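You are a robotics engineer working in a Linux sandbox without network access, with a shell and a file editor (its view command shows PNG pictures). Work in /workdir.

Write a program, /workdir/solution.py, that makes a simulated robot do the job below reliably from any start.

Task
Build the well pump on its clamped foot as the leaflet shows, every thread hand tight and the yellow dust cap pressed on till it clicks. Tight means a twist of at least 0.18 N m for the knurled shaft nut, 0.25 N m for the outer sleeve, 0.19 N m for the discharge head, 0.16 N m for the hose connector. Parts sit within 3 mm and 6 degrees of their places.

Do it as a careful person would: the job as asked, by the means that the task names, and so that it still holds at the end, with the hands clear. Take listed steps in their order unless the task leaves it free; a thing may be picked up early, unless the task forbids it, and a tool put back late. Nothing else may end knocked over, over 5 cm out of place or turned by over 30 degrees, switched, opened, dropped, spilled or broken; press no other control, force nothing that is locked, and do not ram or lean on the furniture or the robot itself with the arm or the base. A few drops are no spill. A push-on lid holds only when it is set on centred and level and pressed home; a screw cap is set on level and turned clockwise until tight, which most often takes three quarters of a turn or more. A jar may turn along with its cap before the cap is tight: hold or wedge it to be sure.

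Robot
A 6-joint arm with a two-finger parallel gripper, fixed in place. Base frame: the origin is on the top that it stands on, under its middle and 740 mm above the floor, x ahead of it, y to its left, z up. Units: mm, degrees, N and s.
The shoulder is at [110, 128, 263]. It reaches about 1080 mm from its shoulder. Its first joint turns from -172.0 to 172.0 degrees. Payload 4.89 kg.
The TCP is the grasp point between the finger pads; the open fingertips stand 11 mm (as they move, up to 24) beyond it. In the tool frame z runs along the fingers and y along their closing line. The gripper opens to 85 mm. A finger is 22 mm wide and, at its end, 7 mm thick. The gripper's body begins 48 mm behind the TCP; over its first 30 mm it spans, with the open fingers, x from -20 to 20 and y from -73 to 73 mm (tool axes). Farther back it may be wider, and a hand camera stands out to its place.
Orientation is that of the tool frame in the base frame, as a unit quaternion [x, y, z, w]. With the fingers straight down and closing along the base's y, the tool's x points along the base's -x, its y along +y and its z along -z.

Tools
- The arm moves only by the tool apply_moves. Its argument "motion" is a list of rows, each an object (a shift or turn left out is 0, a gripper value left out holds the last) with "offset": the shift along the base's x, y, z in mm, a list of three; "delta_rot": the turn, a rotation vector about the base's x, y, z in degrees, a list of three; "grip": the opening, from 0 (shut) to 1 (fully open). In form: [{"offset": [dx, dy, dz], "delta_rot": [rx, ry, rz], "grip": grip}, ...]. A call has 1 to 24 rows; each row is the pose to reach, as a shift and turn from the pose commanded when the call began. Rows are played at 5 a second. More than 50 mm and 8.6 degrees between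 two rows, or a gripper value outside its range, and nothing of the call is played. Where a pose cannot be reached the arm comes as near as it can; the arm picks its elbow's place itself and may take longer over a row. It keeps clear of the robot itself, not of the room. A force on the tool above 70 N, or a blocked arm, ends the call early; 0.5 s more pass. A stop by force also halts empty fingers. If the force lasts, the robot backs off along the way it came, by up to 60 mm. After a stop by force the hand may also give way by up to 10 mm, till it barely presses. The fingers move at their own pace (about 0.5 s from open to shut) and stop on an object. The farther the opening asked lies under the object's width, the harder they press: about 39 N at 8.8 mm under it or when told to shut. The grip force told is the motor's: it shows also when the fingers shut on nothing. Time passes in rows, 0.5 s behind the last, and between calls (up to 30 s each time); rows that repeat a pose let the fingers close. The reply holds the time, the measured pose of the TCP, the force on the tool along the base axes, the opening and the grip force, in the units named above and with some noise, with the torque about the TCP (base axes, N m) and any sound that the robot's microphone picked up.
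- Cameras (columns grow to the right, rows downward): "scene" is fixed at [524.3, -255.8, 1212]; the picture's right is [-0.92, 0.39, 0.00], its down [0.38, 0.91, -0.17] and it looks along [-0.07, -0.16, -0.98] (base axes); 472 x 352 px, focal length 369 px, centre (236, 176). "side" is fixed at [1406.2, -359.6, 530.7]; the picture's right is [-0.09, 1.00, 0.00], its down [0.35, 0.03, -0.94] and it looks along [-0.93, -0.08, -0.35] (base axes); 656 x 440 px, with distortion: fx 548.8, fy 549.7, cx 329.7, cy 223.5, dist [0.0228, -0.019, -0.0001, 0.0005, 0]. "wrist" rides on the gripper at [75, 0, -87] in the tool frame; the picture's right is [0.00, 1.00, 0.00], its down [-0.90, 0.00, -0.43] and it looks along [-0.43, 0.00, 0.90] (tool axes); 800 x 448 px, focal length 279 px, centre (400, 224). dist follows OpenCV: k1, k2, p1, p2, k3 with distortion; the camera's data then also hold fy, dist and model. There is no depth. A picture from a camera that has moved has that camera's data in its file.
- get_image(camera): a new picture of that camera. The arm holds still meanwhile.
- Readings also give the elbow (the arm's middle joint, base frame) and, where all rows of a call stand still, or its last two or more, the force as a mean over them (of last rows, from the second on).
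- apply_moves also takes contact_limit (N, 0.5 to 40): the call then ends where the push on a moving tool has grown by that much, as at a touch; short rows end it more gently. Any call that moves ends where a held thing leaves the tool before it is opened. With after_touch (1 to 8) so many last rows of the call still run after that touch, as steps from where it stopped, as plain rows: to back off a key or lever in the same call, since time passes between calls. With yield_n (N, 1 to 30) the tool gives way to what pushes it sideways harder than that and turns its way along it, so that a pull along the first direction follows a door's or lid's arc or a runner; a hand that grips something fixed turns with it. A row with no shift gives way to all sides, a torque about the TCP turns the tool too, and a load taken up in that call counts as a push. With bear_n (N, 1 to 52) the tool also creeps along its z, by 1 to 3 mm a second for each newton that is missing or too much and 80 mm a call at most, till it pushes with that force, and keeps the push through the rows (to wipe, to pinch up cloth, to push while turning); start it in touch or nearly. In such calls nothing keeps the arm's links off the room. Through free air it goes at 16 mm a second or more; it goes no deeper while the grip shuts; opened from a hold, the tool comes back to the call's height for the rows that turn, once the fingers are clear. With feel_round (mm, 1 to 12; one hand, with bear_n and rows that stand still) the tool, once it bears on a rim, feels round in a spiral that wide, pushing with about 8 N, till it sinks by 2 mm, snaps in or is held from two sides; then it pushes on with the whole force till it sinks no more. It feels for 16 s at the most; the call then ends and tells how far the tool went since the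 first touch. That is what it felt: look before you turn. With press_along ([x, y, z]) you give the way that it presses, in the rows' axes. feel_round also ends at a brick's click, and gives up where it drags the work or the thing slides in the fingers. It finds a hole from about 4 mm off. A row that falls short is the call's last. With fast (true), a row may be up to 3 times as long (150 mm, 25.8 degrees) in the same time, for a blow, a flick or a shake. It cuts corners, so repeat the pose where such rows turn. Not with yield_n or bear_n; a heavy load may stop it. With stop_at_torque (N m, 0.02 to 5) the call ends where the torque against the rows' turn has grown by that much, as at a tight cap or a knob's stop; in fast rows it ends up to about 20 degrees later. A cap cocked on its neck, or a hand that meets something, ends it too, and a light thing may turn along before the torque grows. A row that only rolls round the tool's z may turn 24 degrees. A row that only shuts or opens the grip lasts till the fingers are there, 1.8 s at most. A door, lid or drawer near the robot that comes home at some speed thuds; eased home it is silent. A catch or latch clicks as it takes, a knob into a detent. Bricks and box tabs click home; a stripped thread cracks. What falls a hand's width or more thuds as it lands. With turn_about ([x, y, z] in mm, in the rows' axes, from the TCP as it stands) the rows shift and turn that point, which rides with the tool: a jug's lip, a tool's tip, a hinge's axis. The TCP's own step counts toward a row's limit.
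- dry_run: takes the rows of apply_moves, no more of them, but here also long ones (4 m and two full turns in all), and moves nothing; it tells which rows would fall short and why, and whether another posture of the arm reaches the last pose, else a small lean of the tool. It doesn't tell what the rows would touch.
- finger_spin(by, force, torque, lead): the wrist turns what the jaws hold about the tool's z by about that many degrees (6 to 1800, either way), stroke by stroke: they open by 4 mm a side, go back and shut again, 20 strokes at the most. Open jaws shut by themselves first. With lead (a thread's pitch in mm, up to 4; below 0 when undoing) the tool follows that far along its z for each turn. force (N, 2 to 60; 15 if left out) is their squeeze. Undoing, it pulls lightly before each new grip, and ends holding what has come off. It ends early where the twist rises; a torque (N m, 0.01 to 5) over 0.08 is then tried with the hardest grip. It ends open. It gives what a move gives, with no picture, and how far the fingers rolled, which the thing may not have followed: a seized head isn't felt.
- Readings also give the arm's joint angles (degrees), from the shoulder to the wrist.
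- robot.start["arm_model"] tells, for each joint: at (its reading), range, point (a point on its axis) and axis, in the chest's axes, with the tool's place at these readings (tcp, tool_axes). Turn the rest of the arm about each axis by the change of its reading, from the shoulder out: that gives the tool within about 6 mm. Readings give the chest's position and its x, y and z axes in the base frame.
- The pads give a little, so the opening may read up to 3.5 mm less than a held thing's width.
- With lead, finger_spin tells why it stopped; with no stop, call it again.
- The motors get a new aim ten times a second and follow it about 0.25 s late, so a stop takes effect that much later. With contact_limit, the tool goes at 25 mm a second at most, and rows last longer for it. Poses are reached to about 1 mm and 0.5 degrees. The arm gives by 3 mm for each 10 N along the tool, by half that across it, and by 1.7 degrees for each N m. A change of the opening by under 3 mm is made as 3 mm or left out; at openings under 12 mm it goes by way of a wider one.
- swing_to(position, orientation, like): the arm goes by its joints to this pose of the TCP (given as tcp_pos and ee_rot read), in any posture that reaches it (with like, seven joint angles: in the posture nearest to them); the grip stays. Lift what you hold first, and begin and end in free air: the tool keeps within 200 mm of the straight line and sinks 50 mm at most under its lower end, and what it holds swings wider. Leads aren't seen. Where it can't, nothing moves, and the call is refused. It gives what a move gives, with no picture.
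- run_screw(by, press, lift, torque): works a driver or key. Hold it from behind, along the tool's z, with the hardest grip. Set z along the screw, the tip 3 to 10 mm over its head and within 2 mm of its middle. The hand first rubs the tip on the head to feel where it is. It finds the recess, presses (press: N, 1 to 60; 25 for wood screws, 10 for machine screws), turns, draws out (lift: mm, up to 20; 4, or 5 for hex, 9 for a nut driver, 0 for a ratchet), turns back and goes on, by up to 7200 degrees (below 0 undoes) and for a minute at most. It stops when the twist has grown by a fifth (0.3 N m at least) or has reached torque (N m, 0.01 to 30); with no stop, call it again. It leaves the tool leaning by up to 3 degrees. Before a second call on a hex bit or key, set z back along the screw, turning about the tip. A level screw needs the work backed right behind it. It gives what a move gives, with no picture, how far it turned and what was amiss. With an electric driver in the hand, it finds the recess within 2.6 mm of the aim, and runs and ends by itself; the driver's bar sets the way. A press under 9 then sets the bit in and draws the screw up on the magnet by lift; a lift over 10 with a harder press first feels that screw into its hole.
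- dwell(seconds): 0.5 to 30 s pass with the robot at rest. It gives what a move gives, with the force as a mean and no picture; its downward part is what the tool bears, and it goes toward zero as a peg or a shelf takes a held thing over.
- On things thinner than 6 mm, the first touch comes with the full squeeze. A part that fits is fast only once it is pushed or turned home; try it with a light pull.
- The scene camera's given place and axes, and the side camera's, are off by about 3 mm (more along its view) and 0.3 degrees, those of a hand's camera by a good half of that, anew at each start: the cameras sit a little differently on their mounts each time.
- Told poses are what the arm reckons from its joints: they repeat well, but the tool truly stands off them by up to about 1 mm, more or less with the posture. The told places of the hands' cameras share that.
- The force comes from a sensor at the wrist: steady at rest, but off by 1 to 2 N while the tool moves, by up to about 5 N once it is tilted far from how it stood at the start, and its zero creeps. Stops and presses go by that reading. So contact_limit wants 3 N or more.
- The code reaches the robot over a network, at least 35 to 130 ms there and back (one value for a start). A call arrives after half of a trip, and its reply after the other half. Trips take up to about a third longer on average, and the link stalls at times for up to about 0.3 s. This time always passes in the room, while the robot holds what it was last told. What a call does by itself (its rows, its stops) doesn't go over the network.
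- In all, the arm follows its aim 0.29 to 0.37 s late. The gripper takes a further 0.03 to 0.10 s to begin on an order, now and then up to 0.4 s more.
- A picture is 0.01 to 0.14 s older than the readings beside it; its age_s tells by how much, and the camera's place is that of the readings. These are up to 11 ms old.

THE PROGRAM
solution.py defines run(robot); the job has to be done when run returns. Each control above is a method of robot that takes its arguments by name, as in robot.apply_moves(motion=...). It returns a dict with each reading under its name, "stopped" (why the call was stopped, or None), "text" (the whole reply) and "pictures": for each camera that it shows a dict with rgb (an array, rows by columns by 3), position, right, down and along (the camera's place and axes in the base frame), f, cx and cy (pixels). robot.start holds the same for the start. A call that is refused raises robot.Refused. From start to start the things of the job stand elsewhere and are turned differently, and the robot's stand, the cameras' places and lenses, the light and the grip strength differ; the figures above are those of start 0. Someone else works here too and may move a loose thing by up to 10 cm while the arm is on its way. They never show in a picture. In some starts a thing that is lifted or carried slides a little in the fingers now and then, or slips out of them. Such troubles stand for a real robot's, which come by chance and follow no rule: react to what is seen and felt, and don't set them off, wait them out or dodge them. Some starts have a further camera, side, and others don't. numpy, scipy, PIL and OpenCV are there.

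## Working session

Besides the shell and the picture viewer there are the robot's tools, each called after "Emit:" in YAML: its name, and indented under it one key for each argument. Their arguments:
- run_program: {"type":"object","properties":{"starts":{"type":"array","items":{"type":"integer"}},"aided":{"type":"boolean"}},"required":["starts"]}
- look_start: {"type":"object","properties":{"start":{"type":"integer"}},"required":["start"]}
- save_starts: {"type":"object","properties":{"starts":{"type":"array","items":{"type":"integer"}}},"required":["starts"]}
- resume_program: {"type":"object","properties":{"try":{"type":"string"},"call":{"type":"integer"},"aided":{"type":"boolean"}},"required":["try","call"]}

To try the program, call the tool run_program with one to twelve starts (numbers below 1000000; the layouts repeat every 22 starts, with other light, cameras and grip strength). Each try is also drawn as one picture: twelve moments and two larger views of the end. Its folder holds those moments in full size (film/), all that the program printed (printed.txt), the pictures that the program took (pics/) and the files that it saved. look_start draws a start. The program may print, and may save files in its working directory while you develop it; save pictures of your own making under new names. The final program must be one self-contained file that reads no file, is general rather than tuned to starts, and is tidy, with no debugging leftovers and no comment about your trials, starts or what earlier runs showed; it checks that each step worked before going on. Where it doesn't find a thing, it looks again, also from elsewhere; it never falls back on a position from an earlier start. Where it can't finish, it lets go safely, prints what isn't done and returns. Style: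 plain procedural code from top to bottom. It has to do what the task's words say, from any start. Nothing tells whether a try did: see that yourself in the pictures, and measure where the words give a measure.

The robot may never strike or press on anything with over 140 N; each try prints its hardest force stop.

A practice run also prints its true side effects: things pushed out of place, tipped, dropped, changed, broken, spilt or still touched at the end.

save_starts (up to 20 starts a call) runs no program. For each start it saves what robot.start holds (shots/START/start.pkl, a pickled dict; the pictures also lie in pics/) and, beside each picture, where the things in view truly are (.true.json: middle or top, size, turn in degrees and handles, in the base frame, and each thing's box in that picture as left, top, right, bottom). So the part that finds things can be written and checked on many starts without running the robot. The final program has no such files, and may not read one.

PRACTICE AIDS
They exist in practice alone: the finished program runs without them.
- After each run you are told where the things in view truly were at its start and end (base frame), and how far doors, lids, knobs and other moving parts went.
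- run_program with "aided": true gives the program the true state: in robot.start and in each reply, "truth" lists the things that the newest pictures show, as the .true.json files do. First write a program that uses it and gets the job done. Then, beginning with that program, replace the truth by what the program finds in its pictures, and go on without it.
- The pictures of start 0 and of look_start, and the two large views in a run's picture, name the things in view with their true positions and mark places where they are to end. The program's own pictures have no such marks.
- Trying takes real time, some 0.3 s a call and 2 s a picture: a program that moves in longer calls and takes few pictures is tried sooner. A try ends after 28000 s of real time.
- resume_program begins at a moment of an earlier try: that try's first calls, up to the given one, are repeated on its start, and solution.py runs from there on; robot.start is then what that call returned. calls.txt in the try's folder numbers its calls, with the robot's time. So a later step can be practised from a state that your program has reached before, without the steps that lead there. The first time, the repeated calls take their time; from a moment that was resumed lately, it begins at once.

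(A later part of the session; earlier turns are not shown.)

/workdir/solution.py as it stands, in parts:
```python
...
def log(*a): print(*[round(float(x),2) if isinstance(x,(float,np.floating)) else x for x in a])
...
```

Emit:
run_program:
  starts: [254,298,198,211,212,213,214,215,216,217,218,219]

```text
start 254: the program ran to its end; ended at 1841 s after 785 calls; force stops 0; side effects: none; picture: runs/056_start254/film.png
truly, at the start (base frame, mm): strainer ring middle [120.0, -292.0, 11.0], turned -65.0 degrees; stage impeller middle [30.0, -464.0, 5.0], turned 179.0 degrees; diffuser bowl middle [202.0, -463.0, 10.0], turned -75.0 degrees; stage impeller middle [212.0, -709.0, 5.0], turned -65.0 degrees; diffuser bowl middle [186.0, -784.0, 10.0], turned 177.0 degrees; stage impeller middle [-51.0, -684.0, 5.0], turned -71.0 degrees; diffuser bowl middle [174.0, -577.0, 10.0], turned -83.0 degrees; stage impeller middle [-2.0, -857.0, 5.0], turned -46.0 degrees; diffuser bowl middle [304.0, -694.0, 10.0], turned -83.0 degrees; bearing spider middle [18.0, -737.0, 6.0], turned 173.0 degrees; shaft bush middle [123.0, -710.0, 9.0], turned 97.0 degrees; valve poppet middle [291.0, -207.0, 17.0], turned 134.0 degrees; knurled shaft nut middle [136.0, -486.0, 5.0], turned 158.0 degrees; outer sleeve middle [-69.0, -364.0, 30.0], turned -168.0 degrees; discharge head middle [273.0, -334.0, 18.0], turned -154.0 degrees; hose connector middle [3.0, -541.0, 16.0], turned -167.0 degrees
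truly, at the end (base frame, mm): strainer ring middle [101.0, -410.0, 33.0], turned -103.0 degrees; stage impeller middle [100.0, -410.0, 79.0], turned 88.0 degrees; diffuser bowl middle [101.0, -410.0, 64.0], turned -152.0 degrees; stage impeller middle [100.0, -410.0, 96.0], turned -92.0 degrees; diffuser bowl middle [100.0, -410.0, 115.0], turned 156.0 degrees; stage impeller middle [100.0, -410.0, 62.0], turned -34.0 degrees; diffuser bowl middle [100.0, -411.0, 81.0], turned -57.0 degrees; stage impeller middle [100.0, -410.0, 113.0], turned -98.0 degrees; diffuser bowl middle [100.0, -410.0, 98.0], turned -103.0 degrees; bearing spider middle [100.0, -410.0, 128.0], turned 159.0 degrees; shaft bush middle [100.0, -410.0, 134.0], turned 87.0 degrees; valve poppet middle [100.0, -410.0, 190.0], turned 101.0 degrees; knurled shaft nut middle [100.0, -410.0, 147.0], turned 118.0 degrees; outer sleeve middle [100.0, -410.0, 106.0], turned 46.0 degrees; discharge head middle [100.0, -410.0, 176.0], turned -165.0 degrees; hose connector middle [100.0, -410.0, 208.0], turned 75.0 degrees

start 298: the program ran to its end; ended at 1821 s after 737 calls; force stops 0; side effects: none; picture: runs/056_start298/film.png
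truly, at the start (base frame, mm): strainer ring middle [120.0, -292.0, 11.0], turned -65.0 degrees; stage impeller middle [30.0, -464.0, 5.0], turned 179.0 degrees; diffuser bowl middle [202.0, -463.0, 10.0], turned -75.0 degrees; stage impeller middle [212.0, -709.0, 5.0], turned -65.0 degrees; diffuser bowl middle [186.0, -784.0, 10.0], turned 177.0 degrees; stage impeller middle [-51.0, -684.0, 5.0], turned -71.0 degrees; diffuser bowl middle [174.0, -577.0, 10.0], turned -83.0 degrees; stage impeller middle [-2.0, -857.0, 5.0], turned -46.0 degrees; diffuser bowl middle [304.0, -694.0, 10.0], turned -83.0 degrees; bearing spider middle [18.0, -737.0, 6.0], turned 173.0 degrees; shaft bush middle [123.0, -710.0, 9.0], turned 97.0 degrees; valve poppet middle [291.0, -207.0, 17.0], turned 134.0 degrees; knurled shaft nut middle [136.0, -486.0, 5.0], turned 158.0 degrees; outer sleeve middle [-69.0, -364.0, 30.0], turned -168.0 degrees; discharge head middle [273.0, -334.0, 18.0], turned -154.0 degrees; hose connector middle [3.0, -541.0, 16.0], turned -167.0 degrees
truly, at the end (base frame, mm): strainer ring middle [99.0, -410.0, 33.0], turned -99.0 degrees; stage impeller middle [100.0, -410.0, 79.0], turned 85.0 degrees; diffuser bowl middle [100.0, -411.0, 64.0], turned -34.0 degrees; stage impeller middle [100.0, -410.0, 96.0], turned -96.0 degrees; diffuser bowl middle [100.0, -410.0, 115.0], turned 158.0 degrees; stage impeller middle [100.0, -410.0, 62.0], turned -32.0 degrees; diffuser bowl middle [100.0, -411.0, 81.0], turned -86.0 degrees; stage impeller middle [100.0, -410.0, 113.0], turned -95.0 degrees; diffuser bowl middle [100.0, -410.0, 98.0], turned -102.0 degrees; bearing spider middle [99.0, -411.0, 128.0], turned 164.0 degrees; shaft bush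 middle [100.0, -411.0, 134.0], turned 93.0 degrees; valve poppet middle [100.0, -410.0, 190.0], turned 100.0 degrees; knurled shaft nut middle [100.0, -410.0, 147.0], turned 70.0 degrees; outer sleeve middle [100.0, -410.0, 106.0], turned 67.0 degrees; discharge head middle [100.0, -410.0, 176.0], turned -168.0 degrees; hose connector middle [100.0, -410.0, 208.0], turned -46.0 degrees

start 198: the program ran to its end; ended at 1630 s after 740 calls; force stops 0; side effects: none; picture: runs/056_start198/film.png
truly, at the start (base frame, mm): strainer ring middle [631.0, -478.0, 11.0], turned -64.0 degrees; stage impeller middle [460.0, -353.0, 5.0], turned -10.0 degrees; diffuser bowl middle [414.0, -485.0, 10.0], turned 84.0 degrees; stage impeller middle [421.0, -268.0, 5.0], turned 22.0 degrees; diffuser bowl middle [357.0, -370.0, 10.0], turned 25.0 degrees; stage impeller middle [524.0, -499.0, 5.0], turned -146.0 degrees; diffuser bowl middle [407.0, -654.0, 10.0], turned -60.0 degrees; stage impeller middle [570.0, -586.0, 5.0], turned 144.0 degrees; diffuser bowl middle [529.0, -839.0, 10.0], turned 61.0 degrees; bearing spider middle [644.0, -810.0, 6.0], turned 80.0 degrees; shaft bush middle [719.0, -732.0, 9.0], turned 76.0 degrees; valve poppet middle [232.0, -257.0, 17.0], turned -82.0 degrees; knurled shaft nut middle [115.0, -305.0, 5.0], turned -1.0 degrees; outer sleeve middle [123.0, -504.0, 30.0], turned -168.0 degrees; discharge head middle [16.0, -294.0, 18.0], turned 171.0 degrees; hose connector middle [341.0, -558.0, 16.0], turned -56.0 degrees
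truly, at the end (base frame, mm): strainer ring middle [291.0, -432.0, 33.0], turned -95.0 degrees; stage impeller middle [290.0, -431.0, 113.0], turned -166.0 degrees; diffuser bowl middle [290.0, -431.0, 81.0], turned 67.0 degrees; stage impeller middle [290.0, -432.0, 62.0], turned 13.0 degrees; diffuser bowl middle [290.0, -431.0, 64.0], turned -82.0 degrees; stage impeller middle [290.0, -431.0, 79.0], turned -162.0 degrees; diffuser bowl middle [290.0, -431.0, 98.0], turned -79.0 degrees; stage impeller middle [290.0, -432.0, 96.0], turned 135.0 degrees; diffuser bowl middle [291.0, -431.0, 115.0], turned -78.0 degrees; bearing spider middle [291.0, -431.0, 128.0], turned -168.0 degrees; shaft bush middle [290.0, -431.0, 134.0], turned 172.0 degrees; valve poppet middle [290.0, -432.0, 190.0], turned -82.0 degrees; knurled shaft nut middle [290.0, -431.0, 147.0], turned -7.0 degrees; outer sleeve middle [290.0, -431.0, 106.0], turned -69.0 degrees; discharge head middle [290.0, -431.0, 176.0], turned 132.0 degrees; hose connector middle [290.0, -431.0, 208.0], turned 18.0 degrees

start 211: the program ran to its end; ended at 1726 s after 797 calls; force stops 0; side effects: none; picture: runs/056_start211/film.png
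truly, at the start (base frame, mm): strainer ring middle [341.0, -721.0, 11.0], turned 124.0 degrees; stage impeller middle [189.0, -683.0, 5.0], turned -89.0 degrees; diffuser bowl middle [462.0, -458.0, 10.0], turned 143.0 degrees; stage impeller middle [379.0, -332.0, 5.0], turned -54.0 degrees; diffuser bowl middle [249.0, -281.0, 10.0], turned 115.0 degrees; stage impeller middle [482.0, -654.0, 5.0], turned 117.0 degrees; diffuser bowl middle [321.0, -817.0, 10.0], turned -72.0 degrees; stage impeller middle [494.0, -807.0, 5.0], turned -112.0 degrees; diffuser bowl middle [244.0, -613.0, 10.0], turned 7.0 degrees; bearing spider middle [376.0, -519.0, 6.0], turned 119.0 degrees; shaft bush middle [471.0, -528.0, 9.0], turned -44.0 degrees; valve poppet middle [343.0, -87.0, 16.0], turned 151.0 degrees; knurled shaft nut middle [150.0, -354.0, 5.0], turned -39.0 degrees; outer sleeve middle [467.0, -324.0, 29.0], turned 78.0 degrees; discharge head middle [466.0, -212.0, 17.0], turned -55.0 degrees; hose connector middle [231.0, -496.0, 16.0], turned -26.0 degrees
truly, at the end (base frame, mm): strainer ring middle [300.0, -410.0, 33.0], turned 126.0 degrees; stage impeller middle [300.0, -410.0, 79.0], turned -90.0 degrees; diffuser bowl middle [299.0, -410.0, 81.0], turned 24.0 degrees; stage impeller middle [300.0, -410.0, 62.0], turned 31.0 degrees; diffuser bowl middle [300.0, -410.0, 64.0], turned 129.0 degrees; stage impeller middle [300.0, -410.0, 96.0], turned 91.0 degrees; diffuser bowl middle [300.0, -411.0, 98.0], turned -12.0 degrees; stage impeller middle [300.0, -410.0, 113.0], turned -31.0 degrees; diffuser bowl middle [300.0, -410.0, 115.0], turned -87.0 degrees; bearing spider middle [300.0, -410.0, 128.0], turned 88.0 degrees; shaft bush middle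 [300.0, -410.0, 133.0], turned -57.0 degrees; valve poppet middle [300.0, -408.0, 190.0], turned 124.0 degrees; knurled shaft nut middle [300.0, -410.0, 147.0], turned -117.0 degrees; outer sleeve middle [300.0, -410.0, 106.0], turned 55.0 degrees; discharge head middle [300.0, -410.0, 176.0], turned -81.0 degrees; hose connector middle [300.0, -410.0, 207.0], turned -16.0 degrees

start 212: the program ran to its end; ended at 1591 s after 729 calls; force stops 0; side effects: none; picture: runs/056_start212/film.png
truly, at the start (base frame, mm): strainer ring middle [260.0, -517.0, 11.0], turned 12.0 degrees; stage impeller middle [460.0, -516.0, 5.0], turned -50.0 degrees; diffuser bowl middle [318.0, -784.0, 10.0], turned 84.0 degrees; stage impeller middle [189.0, -659.0, 5.0], turned -39.0 degrees; diffuser bowl middle [366.0, -667.0, 10.0], turned -92.0 degrees; stage impeller middle [489.0, -431.0, 5.0], turned 165.0 degrees; diffuser bowl middle [190.0, -778.0, 10.0], turned 55.0 degrees; stage impeller middle [345.0, -920.0, 5.0], turned -52.0 degrees; diffuser bowl middle [370.0, -580.0, 10.0], turned 12.0 degrees; bearing spider middle [436.0, -908.0, 6.0], turned 22.0 degrees; shaft bush middle [416.0, -371.0, 9.0], turned 90.0 degrees; valve poppet middle [237.0, -384.0, 16.0], turned -88.0 degrees; knurled shaft nut middle [135.0, -492.0, 5.0], turned 63.0 degrees; outer sleeve middle [241.0, -221.0, 29.0], turned -77.0 degrees; discharge head middle [117.0, -342.0, 17.0], turned -159.0 degrees; hose connector middle [392.0, -115.0, 16.0], turned -83.0 degrees
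truly, at the end (base frame, mm): strainer ring middle [298.0, -410.0, 33.0], turned 12.0 degrees; stage impeller middle [299.0, -410.0, 79.0], turned -89.0 degrees; diffuser bowl middle [299.0, -410.0, 98.0], turned 129.0 degrees; stage impeller middle [299.0, -410.0, 96.0], turned -31.0 degrees; diffuser bowl middle [298.0, -410.0, 81.0], turned -92.0 degrees; stage impeller middle [299.0, -410.0, 62.0], turned 150.0 degrees; diffuser bowl middle [299.0, -410.0, 115.0], turned 69.0 degrees; stage impeller middle [299.0, -410.0, 113.0], turned 89.0 degrees; diffuser bowl middle [299.0, -410.0, 64.0], turned 12.0 degrees; bearing spider middle [298.0, -410.0, 128.0], turned 141.0 degrees; shaft bush middle [299.0, -410.0, 133.0], turned 75.0 degrees; valve poppet middle [299.0, -410.0, 190.0], turned -13.0 degrees; knurled shaft nut middle [299.0, -410.0, 147.0], turned -71.0 degrees; outer sleeve middle [299.0, -410.0, 106.0], turned 44.0 degrees; discharge head middle [299.0, -410.0, 176.0], turned -121.0 degrees; hose connector middle [299.0, -410.0, 208.0], turned -57.0 degrees

start 213: the program ran to its end; ended at 1428 s after 606 calls; force stops 0; side effects: none; picture: runs/056_start213/film.png
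truly, at the start (base frame, mm): strainer ring middle [502.0, -166.0, 11.0], turned 84.0 degrees; stage impeller middle [649.0, -610.0, 5.0], turned -48.0 degrees; diffuser bowl middle [637.0, -168.0, 10.0], turned 178.0 degrees; stage impeller middle [809.0, -598.0, 5.0], turned 134.0 degrees; diffuser bowl middle [637.0, -321.0, 10.0], turned 35.0 degrees; stage impeller middle [598.0, -435.0, 5.0], turned 49.0 degrees; diffuser bowl middle [573.0, -504.0, 10.0], turned -131.0 degrees; stage impeller middle [492.0, -376.0, 5.0], turned -83.0 degrees; diffuser bowl middle [681.0, -409.0, 10.0], turned -25.0 degrees; bearing spider middle [753.0, -245.0, 6.0], turned 13.0 degrees; shaft bush middle [451.0, -321.0, 9.0], turned 92.0 degrees; valve poppet middle [441.0, -84.0, 17.0], turned -70.0 degrees; knurled shaft nut middle [343.0, -320.0, 5.0], turned -148.0 degrees; outer sleeve middle [258.0, -188.0, 30.0], turned 164.0 degrees; discharge head middle [551.0, -80.0, 18.0], turned -109.0 degrees; hose connector middle [395.0, -280.0, 16.0], turned 17.0 degrees
truly, at the end (base frame, mm): strainer ring middle [431.0, -219.0, 33.0], turned 8.0 degrees; stage impeller middle [432.0, -219.0, 96.0], turned -105.0 degrees; diffuser bowl middle [432.0, -220.0, 64.0], turned 161.0 degrees; stage impeller middle [432.0, -219.0, 113.0], turned -106.0 degrees; diffuser bowl middle [431.0, -220.0, 81.0], turned 18.0 degrees; stage impeller middle [432.0, -219.0, 79.0], turned 74.0 degrees; diffuser bowl middle [432.0, -220.0, 115.0], turned -135.0 degrees; stage impeller middle [431.0, -220.0, 62.0], turned -106.0 degrees; diffuser bowl middle [432.0, -220.0, 98.0], turned -43.0 degrees; bearing spider middle [431.0, -219.0, 128.0], turned -9.0 degrees; shaft bush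 middle [431.0, -219.0, 134.0], turned 99.0 degrees; valve poppet middle [431.0, -220.0, 190.0], turned -85.0 degrees; knurled shaft nut middle [431.0, -219.0, 147.0], turned -138.0 degrees; outer sleeve middle [431.0, -219.0, 106.0], turned 97.0 degrees; discharge head middle [431.0, -219.0, 176.0], turned -133.0 degrees; hose connector middle [431.0, -219.0, 208.0], turned 19.0 degrees

start 214: the program ran to its end; ended at 1437 s after 621 calls; force stops 0; side effects: none; picture: runs/056_start214/film.png
truly, at the start (base frame, mm): strainer ring middle [389.0, -257.0, 11.0], turned -157.0 degrees; stage impeller middle [236.0, -566.0, 5.0], turned -47.0 degrees; diffuser bowl middle [424.0, -554.0, 10.0], turned 159.0 degrees; stage impeller middle [450.0, -430.0, 5.0], turned 100.0 degrees; diffuser bowl middle [192.0, -383.0, 10.0], turned -113.0 degrees; stage impeller middle [367.0, -673.0, 5.0], turned -113.0 degrees; diffuser bowl middle [194.0, -677.0, 10.0], turned 41.0 degrees; stage impeller middle [420.0, -831.0, 5.0], turned 129.0 degrees; diffuser bowl middle [272.0, -766.0, 10.0], turned -100.0 degrees; bearing spider middle [492.0, -715.0, 6.0], turned -10.0 degrees; shaft bush middle [310.0, -491.0, 9.0], turned -61.0 degrees; valve poppet middle [153.0, -239.0, 16.0], turned 0.0 degrees; knurled shaft nut middle [372.0, -147.0, 5.0], turned -6.0 degrees; outer sleeve middle [326.0, -406.0, 29.0], turned 3.0 degrees; discharge head middle [383.0, -48.0, 17.0], turned -7.0 degrees; hose connector middle [502.0, -334.0, 16.0], turned -38.0 degrees
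truly, at the end (base frame, mm): strainer ring middle [300.0, -310.0, 33.0], turned 143.0 degrees; stage impeller middle [300.0, -310.0, 79.0], turned -30.0 degrees; diffuser bowl middle [300.0, -310.0, 81.0], turned 160.0 degrees; stage impeller middle [300.0, -310.0, 62.0], turned 93.0 degrees; diffuser bowl middle [300.0, -310.0, 64.0], turned -99.0 degrees; stage impeller middle [300.0, -310.0, 96.0], turned -90.0 degrees; diffuser bowl middle [300.0, -310.0, 98.0], turned 56.0 degrees; stage impeller middle [300.0, -310.0, 113.0], turned -150.0 degrees; diffuser bowl middle [300.0, -311.0, 115.0], turned -86.0 degrees; bearing spider middle [300.0, -310.0, 128.0], turned 20.0 degrees; shaft bush middle [300.0, -310.0, 133.0], turned -45.0 degrees; valve poppet middle [300.0, -310.0, 190.0], turned 18.0 degrees; knurled shaft nut middle [300.0, -310.0, 147.0], turned -79.0 degrees; outer sleeve middle [300.0, -310.0, 106.0], turned 166.0 degrees; discharge head middle [300.0, -310.0, 176.0], turned -48.0 degrees; hose connector middle [300.0, -310.0, 208.0], turned -57.0 degrees

start 215: the program ran to its end; ended at 1439 s after 636 calls; force stops 0; side effects: none; picture: runs/056_start215/film.png
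truly, at the start (base frame, mm): strainer ring middle [617.0, -153.0, 11.0], turned 143.0 degrees; stage impeller middle [384.0, 72.0, 5.0], turned 8.0 degrees; diffuser bowl middle [604.0, -10.0, 10.0], turned -20.0 degrees; stage impeller middle [899.0, -226.0, 5.0], turned 11.0 degrees; diffuser bowl middle [462.0, 78.0, 10.0], turned 102.0 degrees; stage impeller middle [934.0, -34.0, 5.0], turned 82.0 degrees; diffuser bowl middle [818.0, -224.0, 10.0], turned -175.0 degrees; stage impeller middle [755.0, -103.0, 5.0], turned 3.0 degrees; diffuser bowl middle [704.0, 44.0, 10.0], turned 81.0 degrees; bearing spider middle [847.0, -51.0, 6.0], turned -78.0 degrees; shaft bush middle [1022.0, -29.0, 9.0], turned 3.0 degrees; valve poppet middle [532.0, -31.0, 17.0], turned -128.0 degrees; knurled shaft nut middle [418.0, -185.0, 5.0], turned 100.0 degrees; outer sleeve middle [416.0, -84.0, 30.0], turned 85.0 degrees; discharge head middle [269.0, -23.0, 18.0], turned 9.0 degrees; hose connector middle [300.0, -165.0, 16.0], turned -38.0 degrees
truly, at the end (base frame, mm): strainer ring middle [510.0, -101.0, 33.0], turned 97.0 degrees; stage impeller middle [510.0, -100.0, 62.0], turned 0.0 degrees; diffuser bowl middle [511.0, -100.0, 64.0], turned -51.0 degrees; stage impeller middle [510.0, -100.0, 96.0], turned -62.0 degrees; diffuser bowl middle [511.0, -100.0, 81.0], turned 86.0 degrees; stage impeller middle [510.0, -100.0, 113.0], turned 120.0 degrees; diffuser bowl middle [511.0, -100.0, 115.0], turned 139.0 degrees; stage impeller middle [510.0, -100.0, 79.0], turned -1.0 degrees; diffuser bowl middle [511.0, -100.0, 98.0], turned 66.0 degrees; bearing spider middle [510.0, -100.0, 128.0], turned -94.0 degrees; shaft bush middle [511.0, -100.0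, 134.0], turned 94.0 degrees; valve poppet middle [510.0, -100.0, 190.0], turned -178.0 degrees; outer sleeve middle [510.0, -100.0, 106.0], turned 125.0 degrees; discharge head middle [510.0, -100.0, 176.0], turned 34.0 degrees; hose connector middle [510.0, -100.0, 208.0], turned 47.0 degrees; dust cap middle [510.0, -100.0, 224.0], turned -116.0 degrees

start 216: the program ran to its end; ended at 1469 s after 618 calls; force stops 0; side effects: none; picture: runs/056_start216/film.png
truly, at the start (base frame, mm): strainer ring middle [392.0, -541.0, 11.0], turned 104.0 degrees; stage impeller middle [238.0, -586.0, 5.0], turned 103.0 degrees; diffuser bowl middle [447.0, -425.0, 10.0], turned -72.0 degrees; stage impeller middle [557.0, -493.0, 5.0], turned 11.0 degrees; diffuser bowl middle [498.0, -813.0, 10.0], turned 71.0 degrees; stage impeller middle [376.0, -338.0, 5.0], turned 120.0 degrees; diffuser bowl middle [472.0, -621.0, 10.0], turned 129.0 degrees; stage impeller middle [624.0, -691.0, 5.0], turned -46.0 degrees; diffuser bowl middle [597.0, -566.0, 10.0], turned 80.0 degrees; bearing spider middle [222.0, -478.0, 6.0], turned -6.0 degrees; shaft bush middle [507.0, -694.0, 9.0], turned 34.0 degrees; valve poppet middle [365.0, -404.0, 17.0], turned -29.0 degrees; knurled shaft nut middle [89.0, -292.0, 5.0], turned -120.0 degrees; outer sleeve middle [202.0, -370.0, 30.0], turned -133.0 degrees; discharge head middle [217.0, -229.0, 18.0], turned 15.0 degrees; hose connector middle [524.0, -374.0, 16.0], turned -64.0 degrees
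truly, at the end (base frame, mm): strainer ring middle [290.0, -432.0, 33.0], turned 1.0 degrees; stage impeller middle [290.0, -432.0, 79.0], turned 135.0 degrees; diffuser bowl middle [290.0, -432.0, 64.0], turned -85.0 degrees; stage impeller middle [290.0, -431.0, 96.0], turned 17.0 degrees; diffuser bowl middle [290.0, -432.0, 115.0], turned -43.0 degrees; stage impeller middle [290.0, -432.0, 62.0], turned 137.0 degrees; diffuser bowl middle [290.0, -431.0, 81.0], turned 117.0 degrees; stage impeller middle [290.0, -432.0, 113.0], turned 17.0 degrees; diffuser bowl middle [290.0, -431.0, 98.0], turned 66.0 degrees; bearing spider middle [290.0, -431.0, 128.0], turned 46.0 degrees; shaft bush middle [290.0, -432.0, 134.0], turned 47.0 degrees; valve poppet middle [290.0, -432.0, 190.0], turned -42.0 degrees; knurled shaft nut middle [290.0, -431.0, 147.0], turned 170.0 degrees; outer sleeve middle [290.0, -431.0, 106.0], turned 41.0 degrees; discharge head middle [290.0, -431.0, 176.0], turned 5.0 degrees; hose connector middle [290.0, -431.0, 208.0], turned -177.0 degrees

start 217: the program ran to its end; ended at 1337 s after 550 calls; force stops 0; side effects: none; picture: runs/056_start217/film.png
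truly, at the start (base frame, mm): strainer ring middle [595.0, -532.0, 11.0], turned -159.0 degrees; stage impeller middle [333.0, -273.0, 5.0], turned 20.0 degrees; diffuser bowl middle [547.0, -323.0, 10.0], turned 97.0 degrees; stage impeller middle [834.0, -394.0, 5.0], turned -123.0 degrees; diffuser bowl middle [471.0, -132.0, 10.0], turned 176.0 degrees; stage impeller middle [641.0, -386.0, 5.0], turned -130.0 degrees; diffuser bowl middle [685.0, -622.0, 10.0], turned -24.0 degrees; stage impeller middle [720.0, -265.0, 5.0], turned 109.0 degrees; diffuser bowl middle [745.0, -357.0, 10.0], turned -12.0 degrees; bearing spider middle [551.0, -454.0, 6.0], turned -134.0 degrees; shaft bush middle [547.0, -176.0, 9.0], turned 30.0 degrees; valve poppet middle [401.0, -66.0, 17.0], turned -145.0 degrees; knurled shaft nut middle [586.0, -235.0, 5.0], turned -132.0 degrees; outer sleeve middle [543.0, -65.0, 30.0], turned -165.0 degrees; discharge head middle [210.0, -245.0, 18.0], turned 171.0 degrees; hose connector middle [363.0, -125.0, 16.0], turned -153.0 degrees
truly, at the end (base frame, mm): strainer ring middle [432.0, -219.0, 33.0], turned -159.0 degrees; stage impeller middle [431.0, -219.0, 62.0], turned -47.0 degrees; diffuser bowl middle [432.0, -220.0, 81.0], turned 97.0 degrees; stage impeller middle [432.0, -219.0, 113.0], turned -45.0 degrees; diffuser bowl middle [432.0, -219.0, 64.0], turned 57.0 degrees; stage impeller middle [431.0, -219.0, 79.0], turned -165.0 degrees; diffuser bowl middle [432.0, -220.0, 115.0], turned -99.0 degrees; stage impeller middle [432.0, -219.0, 96.0], turned 75.0 degrees; diffuser bowl middle [432.0, -220.0, 98.0], turned -27.0 degrees; bearing spider middle [432.0, -219.0, 128.0], turned -134.0 degrees; shaft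 bush middle [432.0, -219.0, 134.0], turned 15.0 degrees; valve poppet middle [432.0, -219.0, 190.0], turned -12.0 degrees; knurled shaft nut middle [431.0, -219.0, 147.0], turned 156.0 degrees; outer sleeve middle [431.0, -219.0, 106.0], turned 72.0 degrees; discharge head middle [431.0, -219.0, 176.0], turned 130.0 degrees; hose connector middle [431.0, -219.0, 208.0], turned -16.0 degrees

start 218: the program ran to its end; ended at 1337 s after 579 calls; force stops 0; side effects: none; picture: runs/056_start218/film.png
truly, at the start (base frame, mm): strainer ring middle [308.0, -297.0, 11.0], turned 27.0 degrees; stage impeller middle [342.0, -661.0, 5.0], turned -86.0 degrees; diffuser bowl middle [410.0, -368.0, 10.0], turned -167.0 degrees; stage impeller middle [418.0, -469.0, 5.0], turned -121.0 degrees; diffuser bowl middle [210.0, -733.0, 10.0], turned 109.0 degrees; stage impeller middle [182.0, -445.0, 5.0], turned 105.0 degrees; diffuser bowl middle [175.0, -863.0, 10.0], turned -132.0 degrees; stage impeller middle [428.0, -668.0, 5.0], turned 44.0 degrees; diffuser bowl middle [307.0, -575.0, 10.0], turned 7.0 degrees; bearing spider middle [153.0, -573.0, 6.0], turned -179.0 degrees; shaft bush middle [273.0, -756.0, 9.0], turned -22.0 degrees; valve poppet middle [325.0, -200.0, 16.0], turned -129.0 degrees; knurled shaft nut middle [360.0, -84.0, 5.0], turned -139.0 degrees; outer sleeve middle [469.0, -247.0, 29.0], turned 69.0 degrees; discharge head middle [73.0, -333.0, 17.0], turned -124.0 degrees; hose connector middle [381.0, -580.0, 16.0], turned -158.0 degrees
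truly, at the end (base frame, mm): strainer ring middle [299.0, -410.0, 33.0], turned -108.0 degrees; stage impeller middle [300.0, -410.0, 96.0], turned -91.0 degrees; diffuser bowl middle [300.0, -410.0, 64.0], turned 178.0 degrees; stage impeller middle [300.0, -410.0, 79.0], turned -152.0 degrees; diffuser bowl middle [300.0, -410.0, 98.0], turned 79.0 degrees; stage impeller middle [300.0, -410.0, 62.0], turned 89.0 degrees; diffuser bowl middle [300.0, -410.0, 115.0], turned 168.0 degrees; stage impeller middle [300.0, -410.0, 113.0], turned 29.0 degrees; diffuser bowl middle [300.0, -410.0, 81.0], turned 37.0 degrees; bearing spider middle [300.0, -410.0, 128.0], turned -164.0 degrees; shaft bush middle [300.0, -410.0, 133.0], turned -22.0 degrees; valve poppet middle [301.0, -410.0, 190.0], turned -144.0 degrees; knurled shaft nut middle [300.0, -410.0, 147.0], turned 142.0 degrees; outer sleeve middle [300.0, -410.0, 106.0], turned 107.0 degrees; discharge head middle [300.0, -410.0, 176.0], turned -136.0 degrees; hose connector middle [300.0, -410.0, 207.0], turned 1.0 degrees

start 219: the program ran to its end; ended at 2814 s after 1515 calls; force stops 0; side effects: wp tail on the floor; picture: runs/056_start219/film.png
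truly, at the start (base frame, mm): strainer ring middle [615.0, -186.0, 11.0], turned 142.0 degrees; stage impeller middle [553.0, 62.0, 5.0], turned 114.0 degrees; diffuser bowl middle [721.0, -183.0, 10.0], turned -93.0 degrees; stage impeller middle [614.0, -94.0, 5.0], turned -115.0 degrees; diffuser bowl middle [748.0, 98.0, 10.0], turned -43.0 degrees; stage impeller middle [895.0, -50.0, 5.0], turned 18.0 degrees; diffuser bowl middle [718.0, -61.0, 10.0], turned -59.0 degrees; stage impeller middle [820.0, -44.0, 5.0], turned 21.0 degrees; diffuser bowl middle [1000.0, -46.0, 10.0], turned -59.0 degrees; bearing spider middle [596.0, -284.0, 6.0], turned -76.0 degrees; shaft bush middle [893.0, -223.0, 9.0], turned 136.0 degrees; valve poppet middle [613.0, -27.0, 17.0], turned 159.0 degrees; knurled shaft nut middle [416.0, -148.0, 5.0], turned 83.0 degrees; outer sleeve middle [452.0, -251.0, 30.0], turned 41.0 degrees; discharge head middle [184.0, -87.0, 18.0], turned -156.0 degrees; hose connector middle [480.0, -34.0, 16.0], turned -113.0 degrees
truly, at the end (base frame, mm): strainer ring middle [511.0, -101.0, 33.0], turned 140.0 degrees; stage impeller middle [510.0, -100.0, 79.0], turned 118.0 degrees; diffuser bowl middle [511.0, -100.0, 81.0], turned -96.0 degrees; stage impeller middle [510.0, -100.0, 62.0], turned -63.0 degrees; diffuser bowl middle [510.0, -100.0, 98.0], turned -75.0 degrees; stage impeller middle [510.0, -100.0, 113.0], turned 58.0 degrees; diffuser bowl middle [510.0, -100.0, 64.0], turned -61.0 degrees; stage impeller middle [510.0, -100.0, 96.0], turned -2.0 degrees; diffuser bowl middle [510.0, -100.0, 115.0], turned 12.0 degrees; bearing spider middle [510.0, -100.0, 128.0], turned -170.0 degrees; shaft bush middle [510.0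, -100.0, 134.0], turned 175.0 degrees; valve poppet middle [511.0, -100.0, 190.0], turned 157.0 degrees; knurled shaft nut middle [510.0, -100.0, 147.0], turned 48.0 degrees; outer sleeve middle [510.0, -100.0, 106.0], turned 114.0 degrees; discharge head middle [510.0, -100.0, 176.0], turned -102.0 degrees; hose connector middle [-220.0, 109.0, -724.0], turned 153.0 degrees
```

```bash
cd /workdir; ./sm 056; ./pr 056_start219 200 | grep -n "connector\|EARLY\|stopped\|left\|slid" | head -20; ./pr 056_start219 200 | awk '/DONE 15/,0' | head -40; grep -l "EARLY TOUCH\|FALLEN OFF" runs/056_*/printed.txt
```

```text
056_start198: retries 2 lost impeller sleeve connector  early impeller  | The pump is built.
056_start211: retries 3 lost bowl sleeve  early  | The pump is built.
056_start212: retries 1 lost  early 9.92  | The pump is built.
056_start213: retries 1 lost  early connector  | The pump is built.
056_start214: retries 2 lost sleeve head  early poppet sleeve poppet  | The pump is built.
056_start215: retries 0 lost bush  early sleeve  | The pump is built.
056_start216: retries 1 lost connector  early sleeve  | The pump is built.
056_start217: retries 0 lost  early  | The pump is built.
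056_start218: retries 0 lost  early  | The pump is built.
056_start219: retries 11 lost connector  early connector  | Stopped: the hose connector couldn't be fitted. Not fitted: hose conne
056_start254: retries 4 lost nut  early sleeve connector cap impeller cap  | The pump is built.
056_start298: retries 3 lost  early sleeve sleeve sleeve connector impeller cap  | The pump is built.
5:EARLY hose connector [481.62 -32.98  16.  ]
7:  picking hose connector [499.33 -42.28  16.  ]
8:    t 123.5 part [-12.1  51.2 186.2] F [-0.3, 0.2, 0.8] g 9.2 0.0 the held thing left the tool 
10:LOST hose connector
151:EXAMINED hose connector [551.51 -99.3   33.83] tilt 73.21 low 13.4 match 0.0 4
155:EXAMINED hose connector [ 537.62 -115.6    21.73] tilt 74.83 low 1.35 match 0.0 4
158:EXAMINED hose connector [1073.32 -309.75   25.12] tilt 69.83 low 4.04 match 0.0 2
161:EXAMINED hose connector [ 717.56 -213.6    75.72] tilt 130.22 low 54.21 match 0.0 4
164:EXAMINED hose connector [  41.01 -199.3   162.15] tilt 55.55 low 139.68 match 0.4 2
169:EXAMINED hose connector [ 538.12 -114.65   24.88] tilt 49.12 low 1.41 match 0.0 4
172:EXAMINED hose connector [1165.13 -374.19   24.68] tilt 54.95 low 2.15 match 0.0 2
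176:EXAMINED hose connector [ 734.31 -195.16   39.14] tilt 92.14 low 21.78 match 0.0 4
181:EXAMINED hose connector [ 525.45 -104.63   24.06] tilt 74.46 low 3.63 match 0.0 4
184:EXAMINED hose connector [491.24 192.74  21.5 ] tilt 0.0 low 0.0 match 0.0 4
187:EXAMINED hose connector [800.39 164.51  53.52] tilt 62.15 low 32.25 match 0.0 4
190:EXAMINED hose connector [830.   -79.    37.46] tilt 117.14 low 18.82 match 0.0 4
193:EXAMINED hose connector [789.59 154.91  34.69] tilt 118.14 low 15.84 match 0.0 4
199:EXAMINED hose connector [ 503.99 -331.25   17.81] tilt 88.67 low 0.37 match 0.36 2
202:EXAMINED hose connector [671.62  98.07  21.5 ] tilt 0.0 low 0.0 match 0.0 4
205:EXAMINED hose connector [ 754.17 -111.02   21.5 ] tilt 0.0 low 0.0 match 0.0 4
== DONE 15 t 1116.9
  fitted [551.51 -99.3   33.83] 73.21
EXAMINED hose connector [551.51 -99.3   33.83] tilt 73.21 low 13.4 match 0.0 4
RETRY
2 cap 0.96/-1 con 0.71/-1
  fitted [ 537.62 -115.6    21.73] 74.83
EXAMINED hose connector [ 537.62 -115.6    21.73] tilt 74.83 low 1.35 match 0.0 4
candidate 0.82 [1128.91 -267.11    0.  ]
  fitted [1073.32 -309.75   25.12] 69.83
EXAMINED hose connector [1073.32 -309.75   25.12] tilt 69.83 low 4.04 match 0.0 2
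candidate 0.79 [ 851.62 -266.23    0.  ]
  fitted [ 717.56 -213.6    75.72] 130.22
EXAMINED hose connector [ 717.56 -213.6    75.72] tilt 130.22 low 54.21 match 0.0 4
candidate 0.78 [  42.67 -218.22    0.  ]
  fitted [  41.01 -199.3   162.15] 55.55
EXAMINED hose connector [  41.01 -199.3   162.15] tilt 55.55 low 139.68 match 0.4 2
candidate 0.78 [  58.76 -198.99    0.  ]
RETRY
2 cap 0.97/-1 con 0.71/-1
  fitted [ 538.12 -114.65   24.88] 49.12
EXAMINED hose connector [ 538.12 -114.65   24.88] tilt 49.12 low 1.41 match 0.0 4
candidate 0.8 [1130.2  -268.04    0.  ]
  fitted [1165.13 -374.19   24.68] 54.95
EXAMINED hose connector [1165.13 -374.19   24.68] tilt 54.95 low 2.15 match 0.0 2
candidate 0.78 [  48.92 -212.6     0.  ]
candidate 0.77 [ 850.94 -265.92    0.  ]
  fitted [ 734.31 -195.16   39.14] 92.14
EXAMINED hose connector [ 734.31 -195.16   39.14] tilt 92.14 low 21.78 match 0.0 4
candidate 0.74 [  30.36 -234.62    0.  ]
RETRY
2 cap 0.97/-1 con 0.71/-1
  fitted [ 525.45 -104.63   24.06] 74.46
EXAMINED hose connector [ 525.45 -104.63   24.06] tilt 74.46 low 3.63 match 0.0 4
candidate 0.93 [585.97 121.16   0.  ]
  fitted [491.24 192.74  26.62] 16.89
EXAMINED hose connector [491.24 192.74  21.5 ] tilt 0.0 low 0.0 match 0.0 4
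candidate 0.82 [912.36 111.53   0.  ]
  fitted [800.39 164.51  53.52] 62.15
EXAMINED hose connector [800.39 164.51  53.52] tilt 62.15 low 32.25 match 0.0 4
candidate 0.78 [820.01   2.11   0.  ]
runs/056_start198/printed.txt
runs/056_start212/printed.txt
```

```bash
cd /workdir && head -14 runs/056_start219/printed.txt | cut -c1-250; echo; grep -n -B6 -A6 "EARLY TOUCH\|FALLEN OFF" runs/056_start198/printed.txt runs/056_start212/printed.txt | cut -c1-230
```

```text
things 19 [613.85 -93.91  10.  ] leaflet [ 726.35 -337.71    0.  ] 178.5
foot 0.97 [ 508.42 -100.98   -2.  ]
calib [ 510.2  -100.8     1.42    0.3     1.43   -0.01    0.06    0.01] res [-0.06  0.02  0.16 -0.04  0.02 -0.06 -0.17  0.01  0.06 -0.1  -0.01  0.17]
17 hea 1.00/-1 nut 1.00/-1 bus 0.99/-1 rin 0.99/-1 pop 0.98/-1 cap 0.97/-1 imp 0.97/-1 imp 0.96/-1 imp 0.96/-1 imp 0.95/-1 bow 0.94/-1 bow 0.94/-1 bow 0.94/-1 sle 0.94/-1 spi 0.93/-1 bow 0.93/-1 con 0.79/-1
EARLY hose connector [481.62 -32.98  16.  ]
PICK [480.21 -26.51  29.27] 270.0 0.0 10.7
  picking hose connector [499.33 -42.28  16.  ]
    t 123.5 part [-12.1  51.2 186.2] F [-0.3, 0.2, 0.8] g 9.2 0.0 the held thing left the tool 
RETRY
LOST hose connector
    t 124.9 [478.7, -33.4, 199.6] F [-0.2, 0.4, 0.7] g 56.3 0.0  ['heard: thud']
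17 nut 1.00/-1 hea 1.00/-1 bus 0.99/-1 rin 0.99/-1 pop 0.98/-1 cap 0.97/-1 imp 0.96/-1 imp 0.96/-1 imp 0.95/-1 imp 0.95/-1 bow 0.95/-1 bow 0.94/-1 sle 0.94/-1 bow 0.94/-1 bow 0.94/-1 spi 0.93/-1 con 0.70/-1
rim [  0.19  -0.75 -11.  ] 0.76
PICK [ 620.12 -189.68   28.21] 330.0 -25.0 19.97

runs/056_start198/printed.txt-12-PICK [ 464.42 -357.66   26.58] 300.0 -25.0 19.92
runs/056_start198/printed.txt-13-  picking stage impeller [ 461.11 -351.92    0.  ]
runs/056_start198/printed.txt-14-  grip [-0.28  0.55  0.  ] 0.79 39.6 35.4 y 0.78
runs/056_start198/printed.txt-15-    t 133.3 part [ 37.    7.5 195.5] F [0.5, 0.3, 0.9] g 28.4 0.1 the held thing left the tool ['heard: thud']
runs/056_start198/printed.txt-16-LOST OVER PUMP False stage impeller
runs/056_start198/printed.txt-17-  top -4.42
runs/056_start198/printed.txt:18:FALLEN OFF stage impeller -4.42
runs/056_start198/printed.txt-19-RETRY
runs/056_start198/printed.txt-20-16 bus 0.99/-1 nut 0.98/-1 pop 0.97/-1 imp 0.96/-1 sle 0.96/-1 imp 0.95/-1 bow 0.95/-1 cap 0.94/-1 bow 0.94/-1 hea 0.94/-1 imp 0.93/-1 bow 0.93/-1 spi 0.88/-1 con 0.85/-1 bow 0.81/-1 imp 0.69/-1
runs/056_start198/printed.txt-21-  fitted [ 422.35 -267.72    5.27] 0.05
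runs/056_start198/printed.txt-22-  ends [0.4 7. ]
runs/056_start198/printed.txt-23-EXAMINED stage impeller [ 422.35 -267.72    5.25] tilt 0.0 low 0.0 match 0.92 4
runs/056_start198/printed.txt-24-rim [-0.41  0.46 -5.25] 0.97
--
runs/056_start212/printed.txt-96-   {'contact_limit': 6} t 484.9 part [  0.4  -0.4 151. ] F [2.0, 0.0, -1.7] g 26.1 37.3 TOUCH 
runs/056_start212/printed.txt-97-    t 486.2 [297.8, -409.3, 177.4] F [-0.5, 0.4, -1.1] g 39.9 0.1  ['heard: thud']
runs/056_start212/printed.txt-98-   spin t 489.8 [298.1, -408.8, 177.9] F [-0.8, 0.1, -1.3] g 0.0 30.7 the jaws are shut, and hold nothing ['fingers rolled: 0.0']
runs/056_start212/printed.txt-99-  twist [ 0.01 -0.01 -0.    0.01 -0.   -0.   -0.   -0.01 -0.   -0.   -0.   -0.   -0.01 -0.01 -0.   -0.   -0.   -0.01 -0.   -0.   -0.01 -0.01 -0.01 -0.01 -0.01 -0.   -0.   -0.   -0.   -0.01 -0.02 -0
runs/056_start212/printed.txt-100- -0.01 -0.01 -0.01 -0.   -0.   -0.01 -0.02] -0.01 0.02 12.0
runs/056_start212/printed.txt-101-  top -4.5
runs/056_start212/printed.txt:102:FALLEN OFF knurled shaft nut -4.5
runs/056_start212/printed.txt-103-RETRY
runs/056_start212/printed.txt-104-6 hea 0.99/-1 sle 0.97/-1 cap 0.94/-1 con 0.85/-1 pop 0.83/-1 nut 0.72/-1
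runs/056_start212/printed.txt-105-  fitted [ 312.5  -974.16   12.61] 89.93
runs/056_start212/printed.txt-106-EXAMINED knurled shaft nut [ 312.5  -974.16   12.61] tilt 89.93 low -0.17 match 0.84 4
runs/056_start212/printed.txt-107-PICK [ 310.47 -962.65   27.53] 280.0 20.0 11.85
runs/056_start212/printed.txt-108-  picking knurled shaft nut [ 307.55 -973.44   12.61]
--
runs/056_start212/printed.txt-111-  fitted [ 299.6  -635.79   12.75] 89.72
runs/056_start212/printed.txt-112-EXAMINED knurled shaft nut [ 299.6  -635.79   12.75] tilt 89.72 low 0.05 match 0.83 4
runs/056_start212/printed.txt-113-PICK [ 308.93 -633.19   26.09] 15.58 -45.0 18.06
runs/056_start212/printed.txt-114-  picking knurled shaft nut [ 294.78 -637.14   12.72]
runs/056_start212/printed.txt-115-PUT [ 300.86 -634.61    0.  ] 18.43 tilt 0.12
runs/056_start212/printed.txt-116-   {'contact_limit': 5} t 659.5 part [   2.9 -225.7   10. ] F [-1.5, 1.7, 0.6] g 26.1 38.0 TOUCH 
runs/056_start212/printed.txt:117:EARLY TOUCH 9.92
runs/056_start212/printed.txt-118-PUT [ 390.67 -640.5     0.  ] 15.13 tilt 0.12
runs/056_start212/printed.txt-119-   {'contact_limit': 5} t 668.6 part [  92.7 -231.     9.9] F [1.2, 0.9, -0.1] g 26.1 38.0 TOUCH 
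runs/056_start212/printed.txt-120-  fitted [ 389.91 -638.9     5.01] 179.97
runs/056_start212/printed.txt-121-EXAMINED knurled shaft nut [ 389.91 -638.9     5.  ] tilt 0.0 low -0.0 match 0.92 4
runs/056_start212/printed.txt-122-rim [-0.09 -0.28 -5.  ] 1.0
runs/056_start212/printed.txt-123-PICK [ 389.82 -639.18   25.2 ] 290.0 0.0 19.91
```

View /workdir/runs/056_start219/film.png

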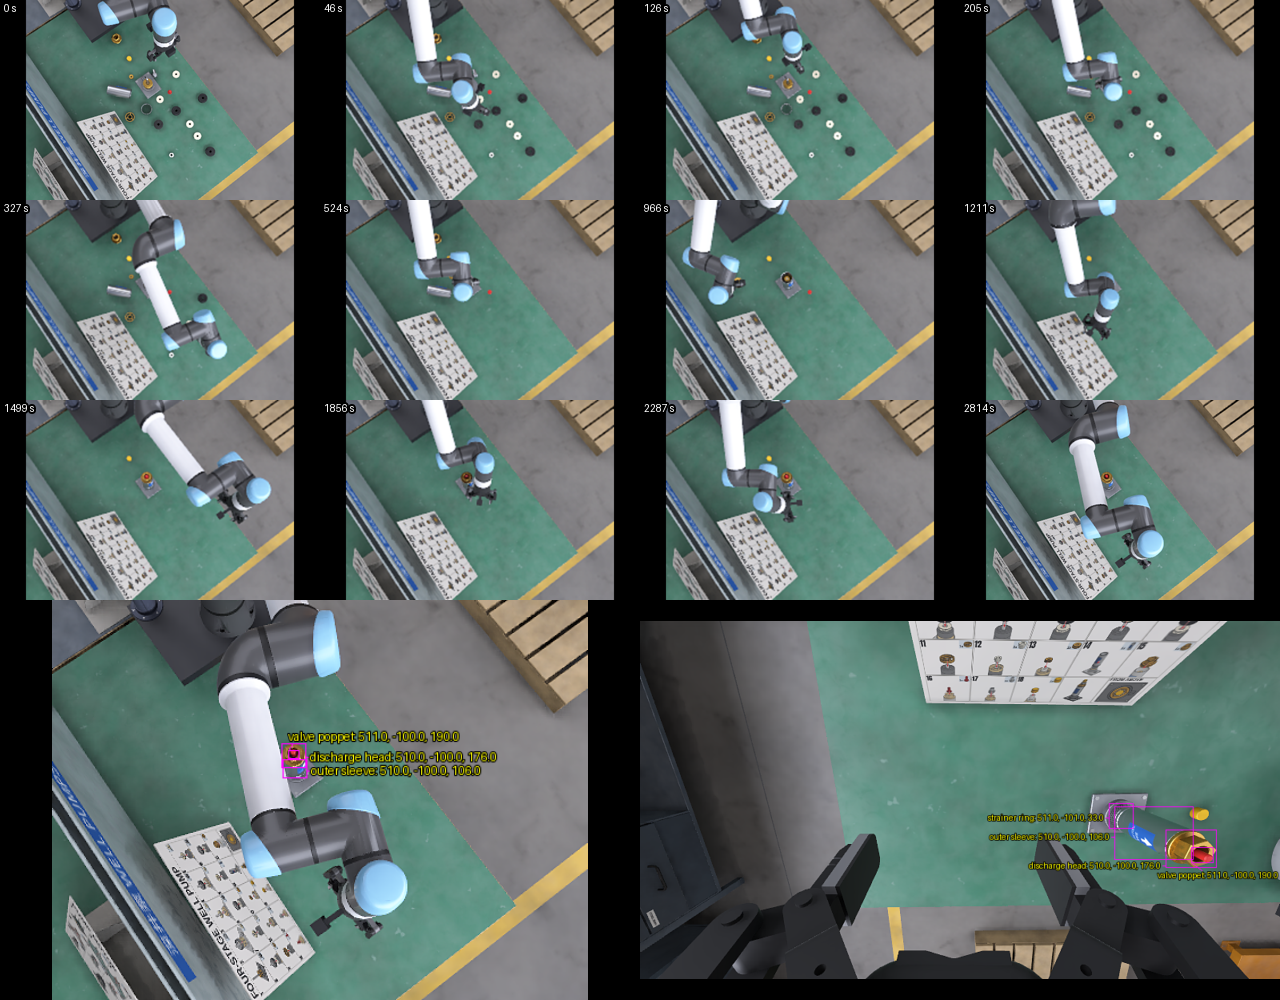

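```bash
cd /workdir && cp -r src tmp/src_056 && ./mkfinal && cp solution.py tmp/final_057.py && grep -c "DBG\|log(" solution.py; grep -n "open(\|pickle\|truth\|import " solution.py
```

```text
undefined set()
unused top ['run'] []
 unused in viewpoints {'score'}
 unused in bulk_of {'low', 'high'}
lines 1909 longest 128
4
7:from types import SimpleNamespace
9:import cv2
10:import numpy as np
11:from scipy import ndimage
12:from scipy.optimize import least_squares, minimize
13:from scipy.spatial.transform import Rotation
```

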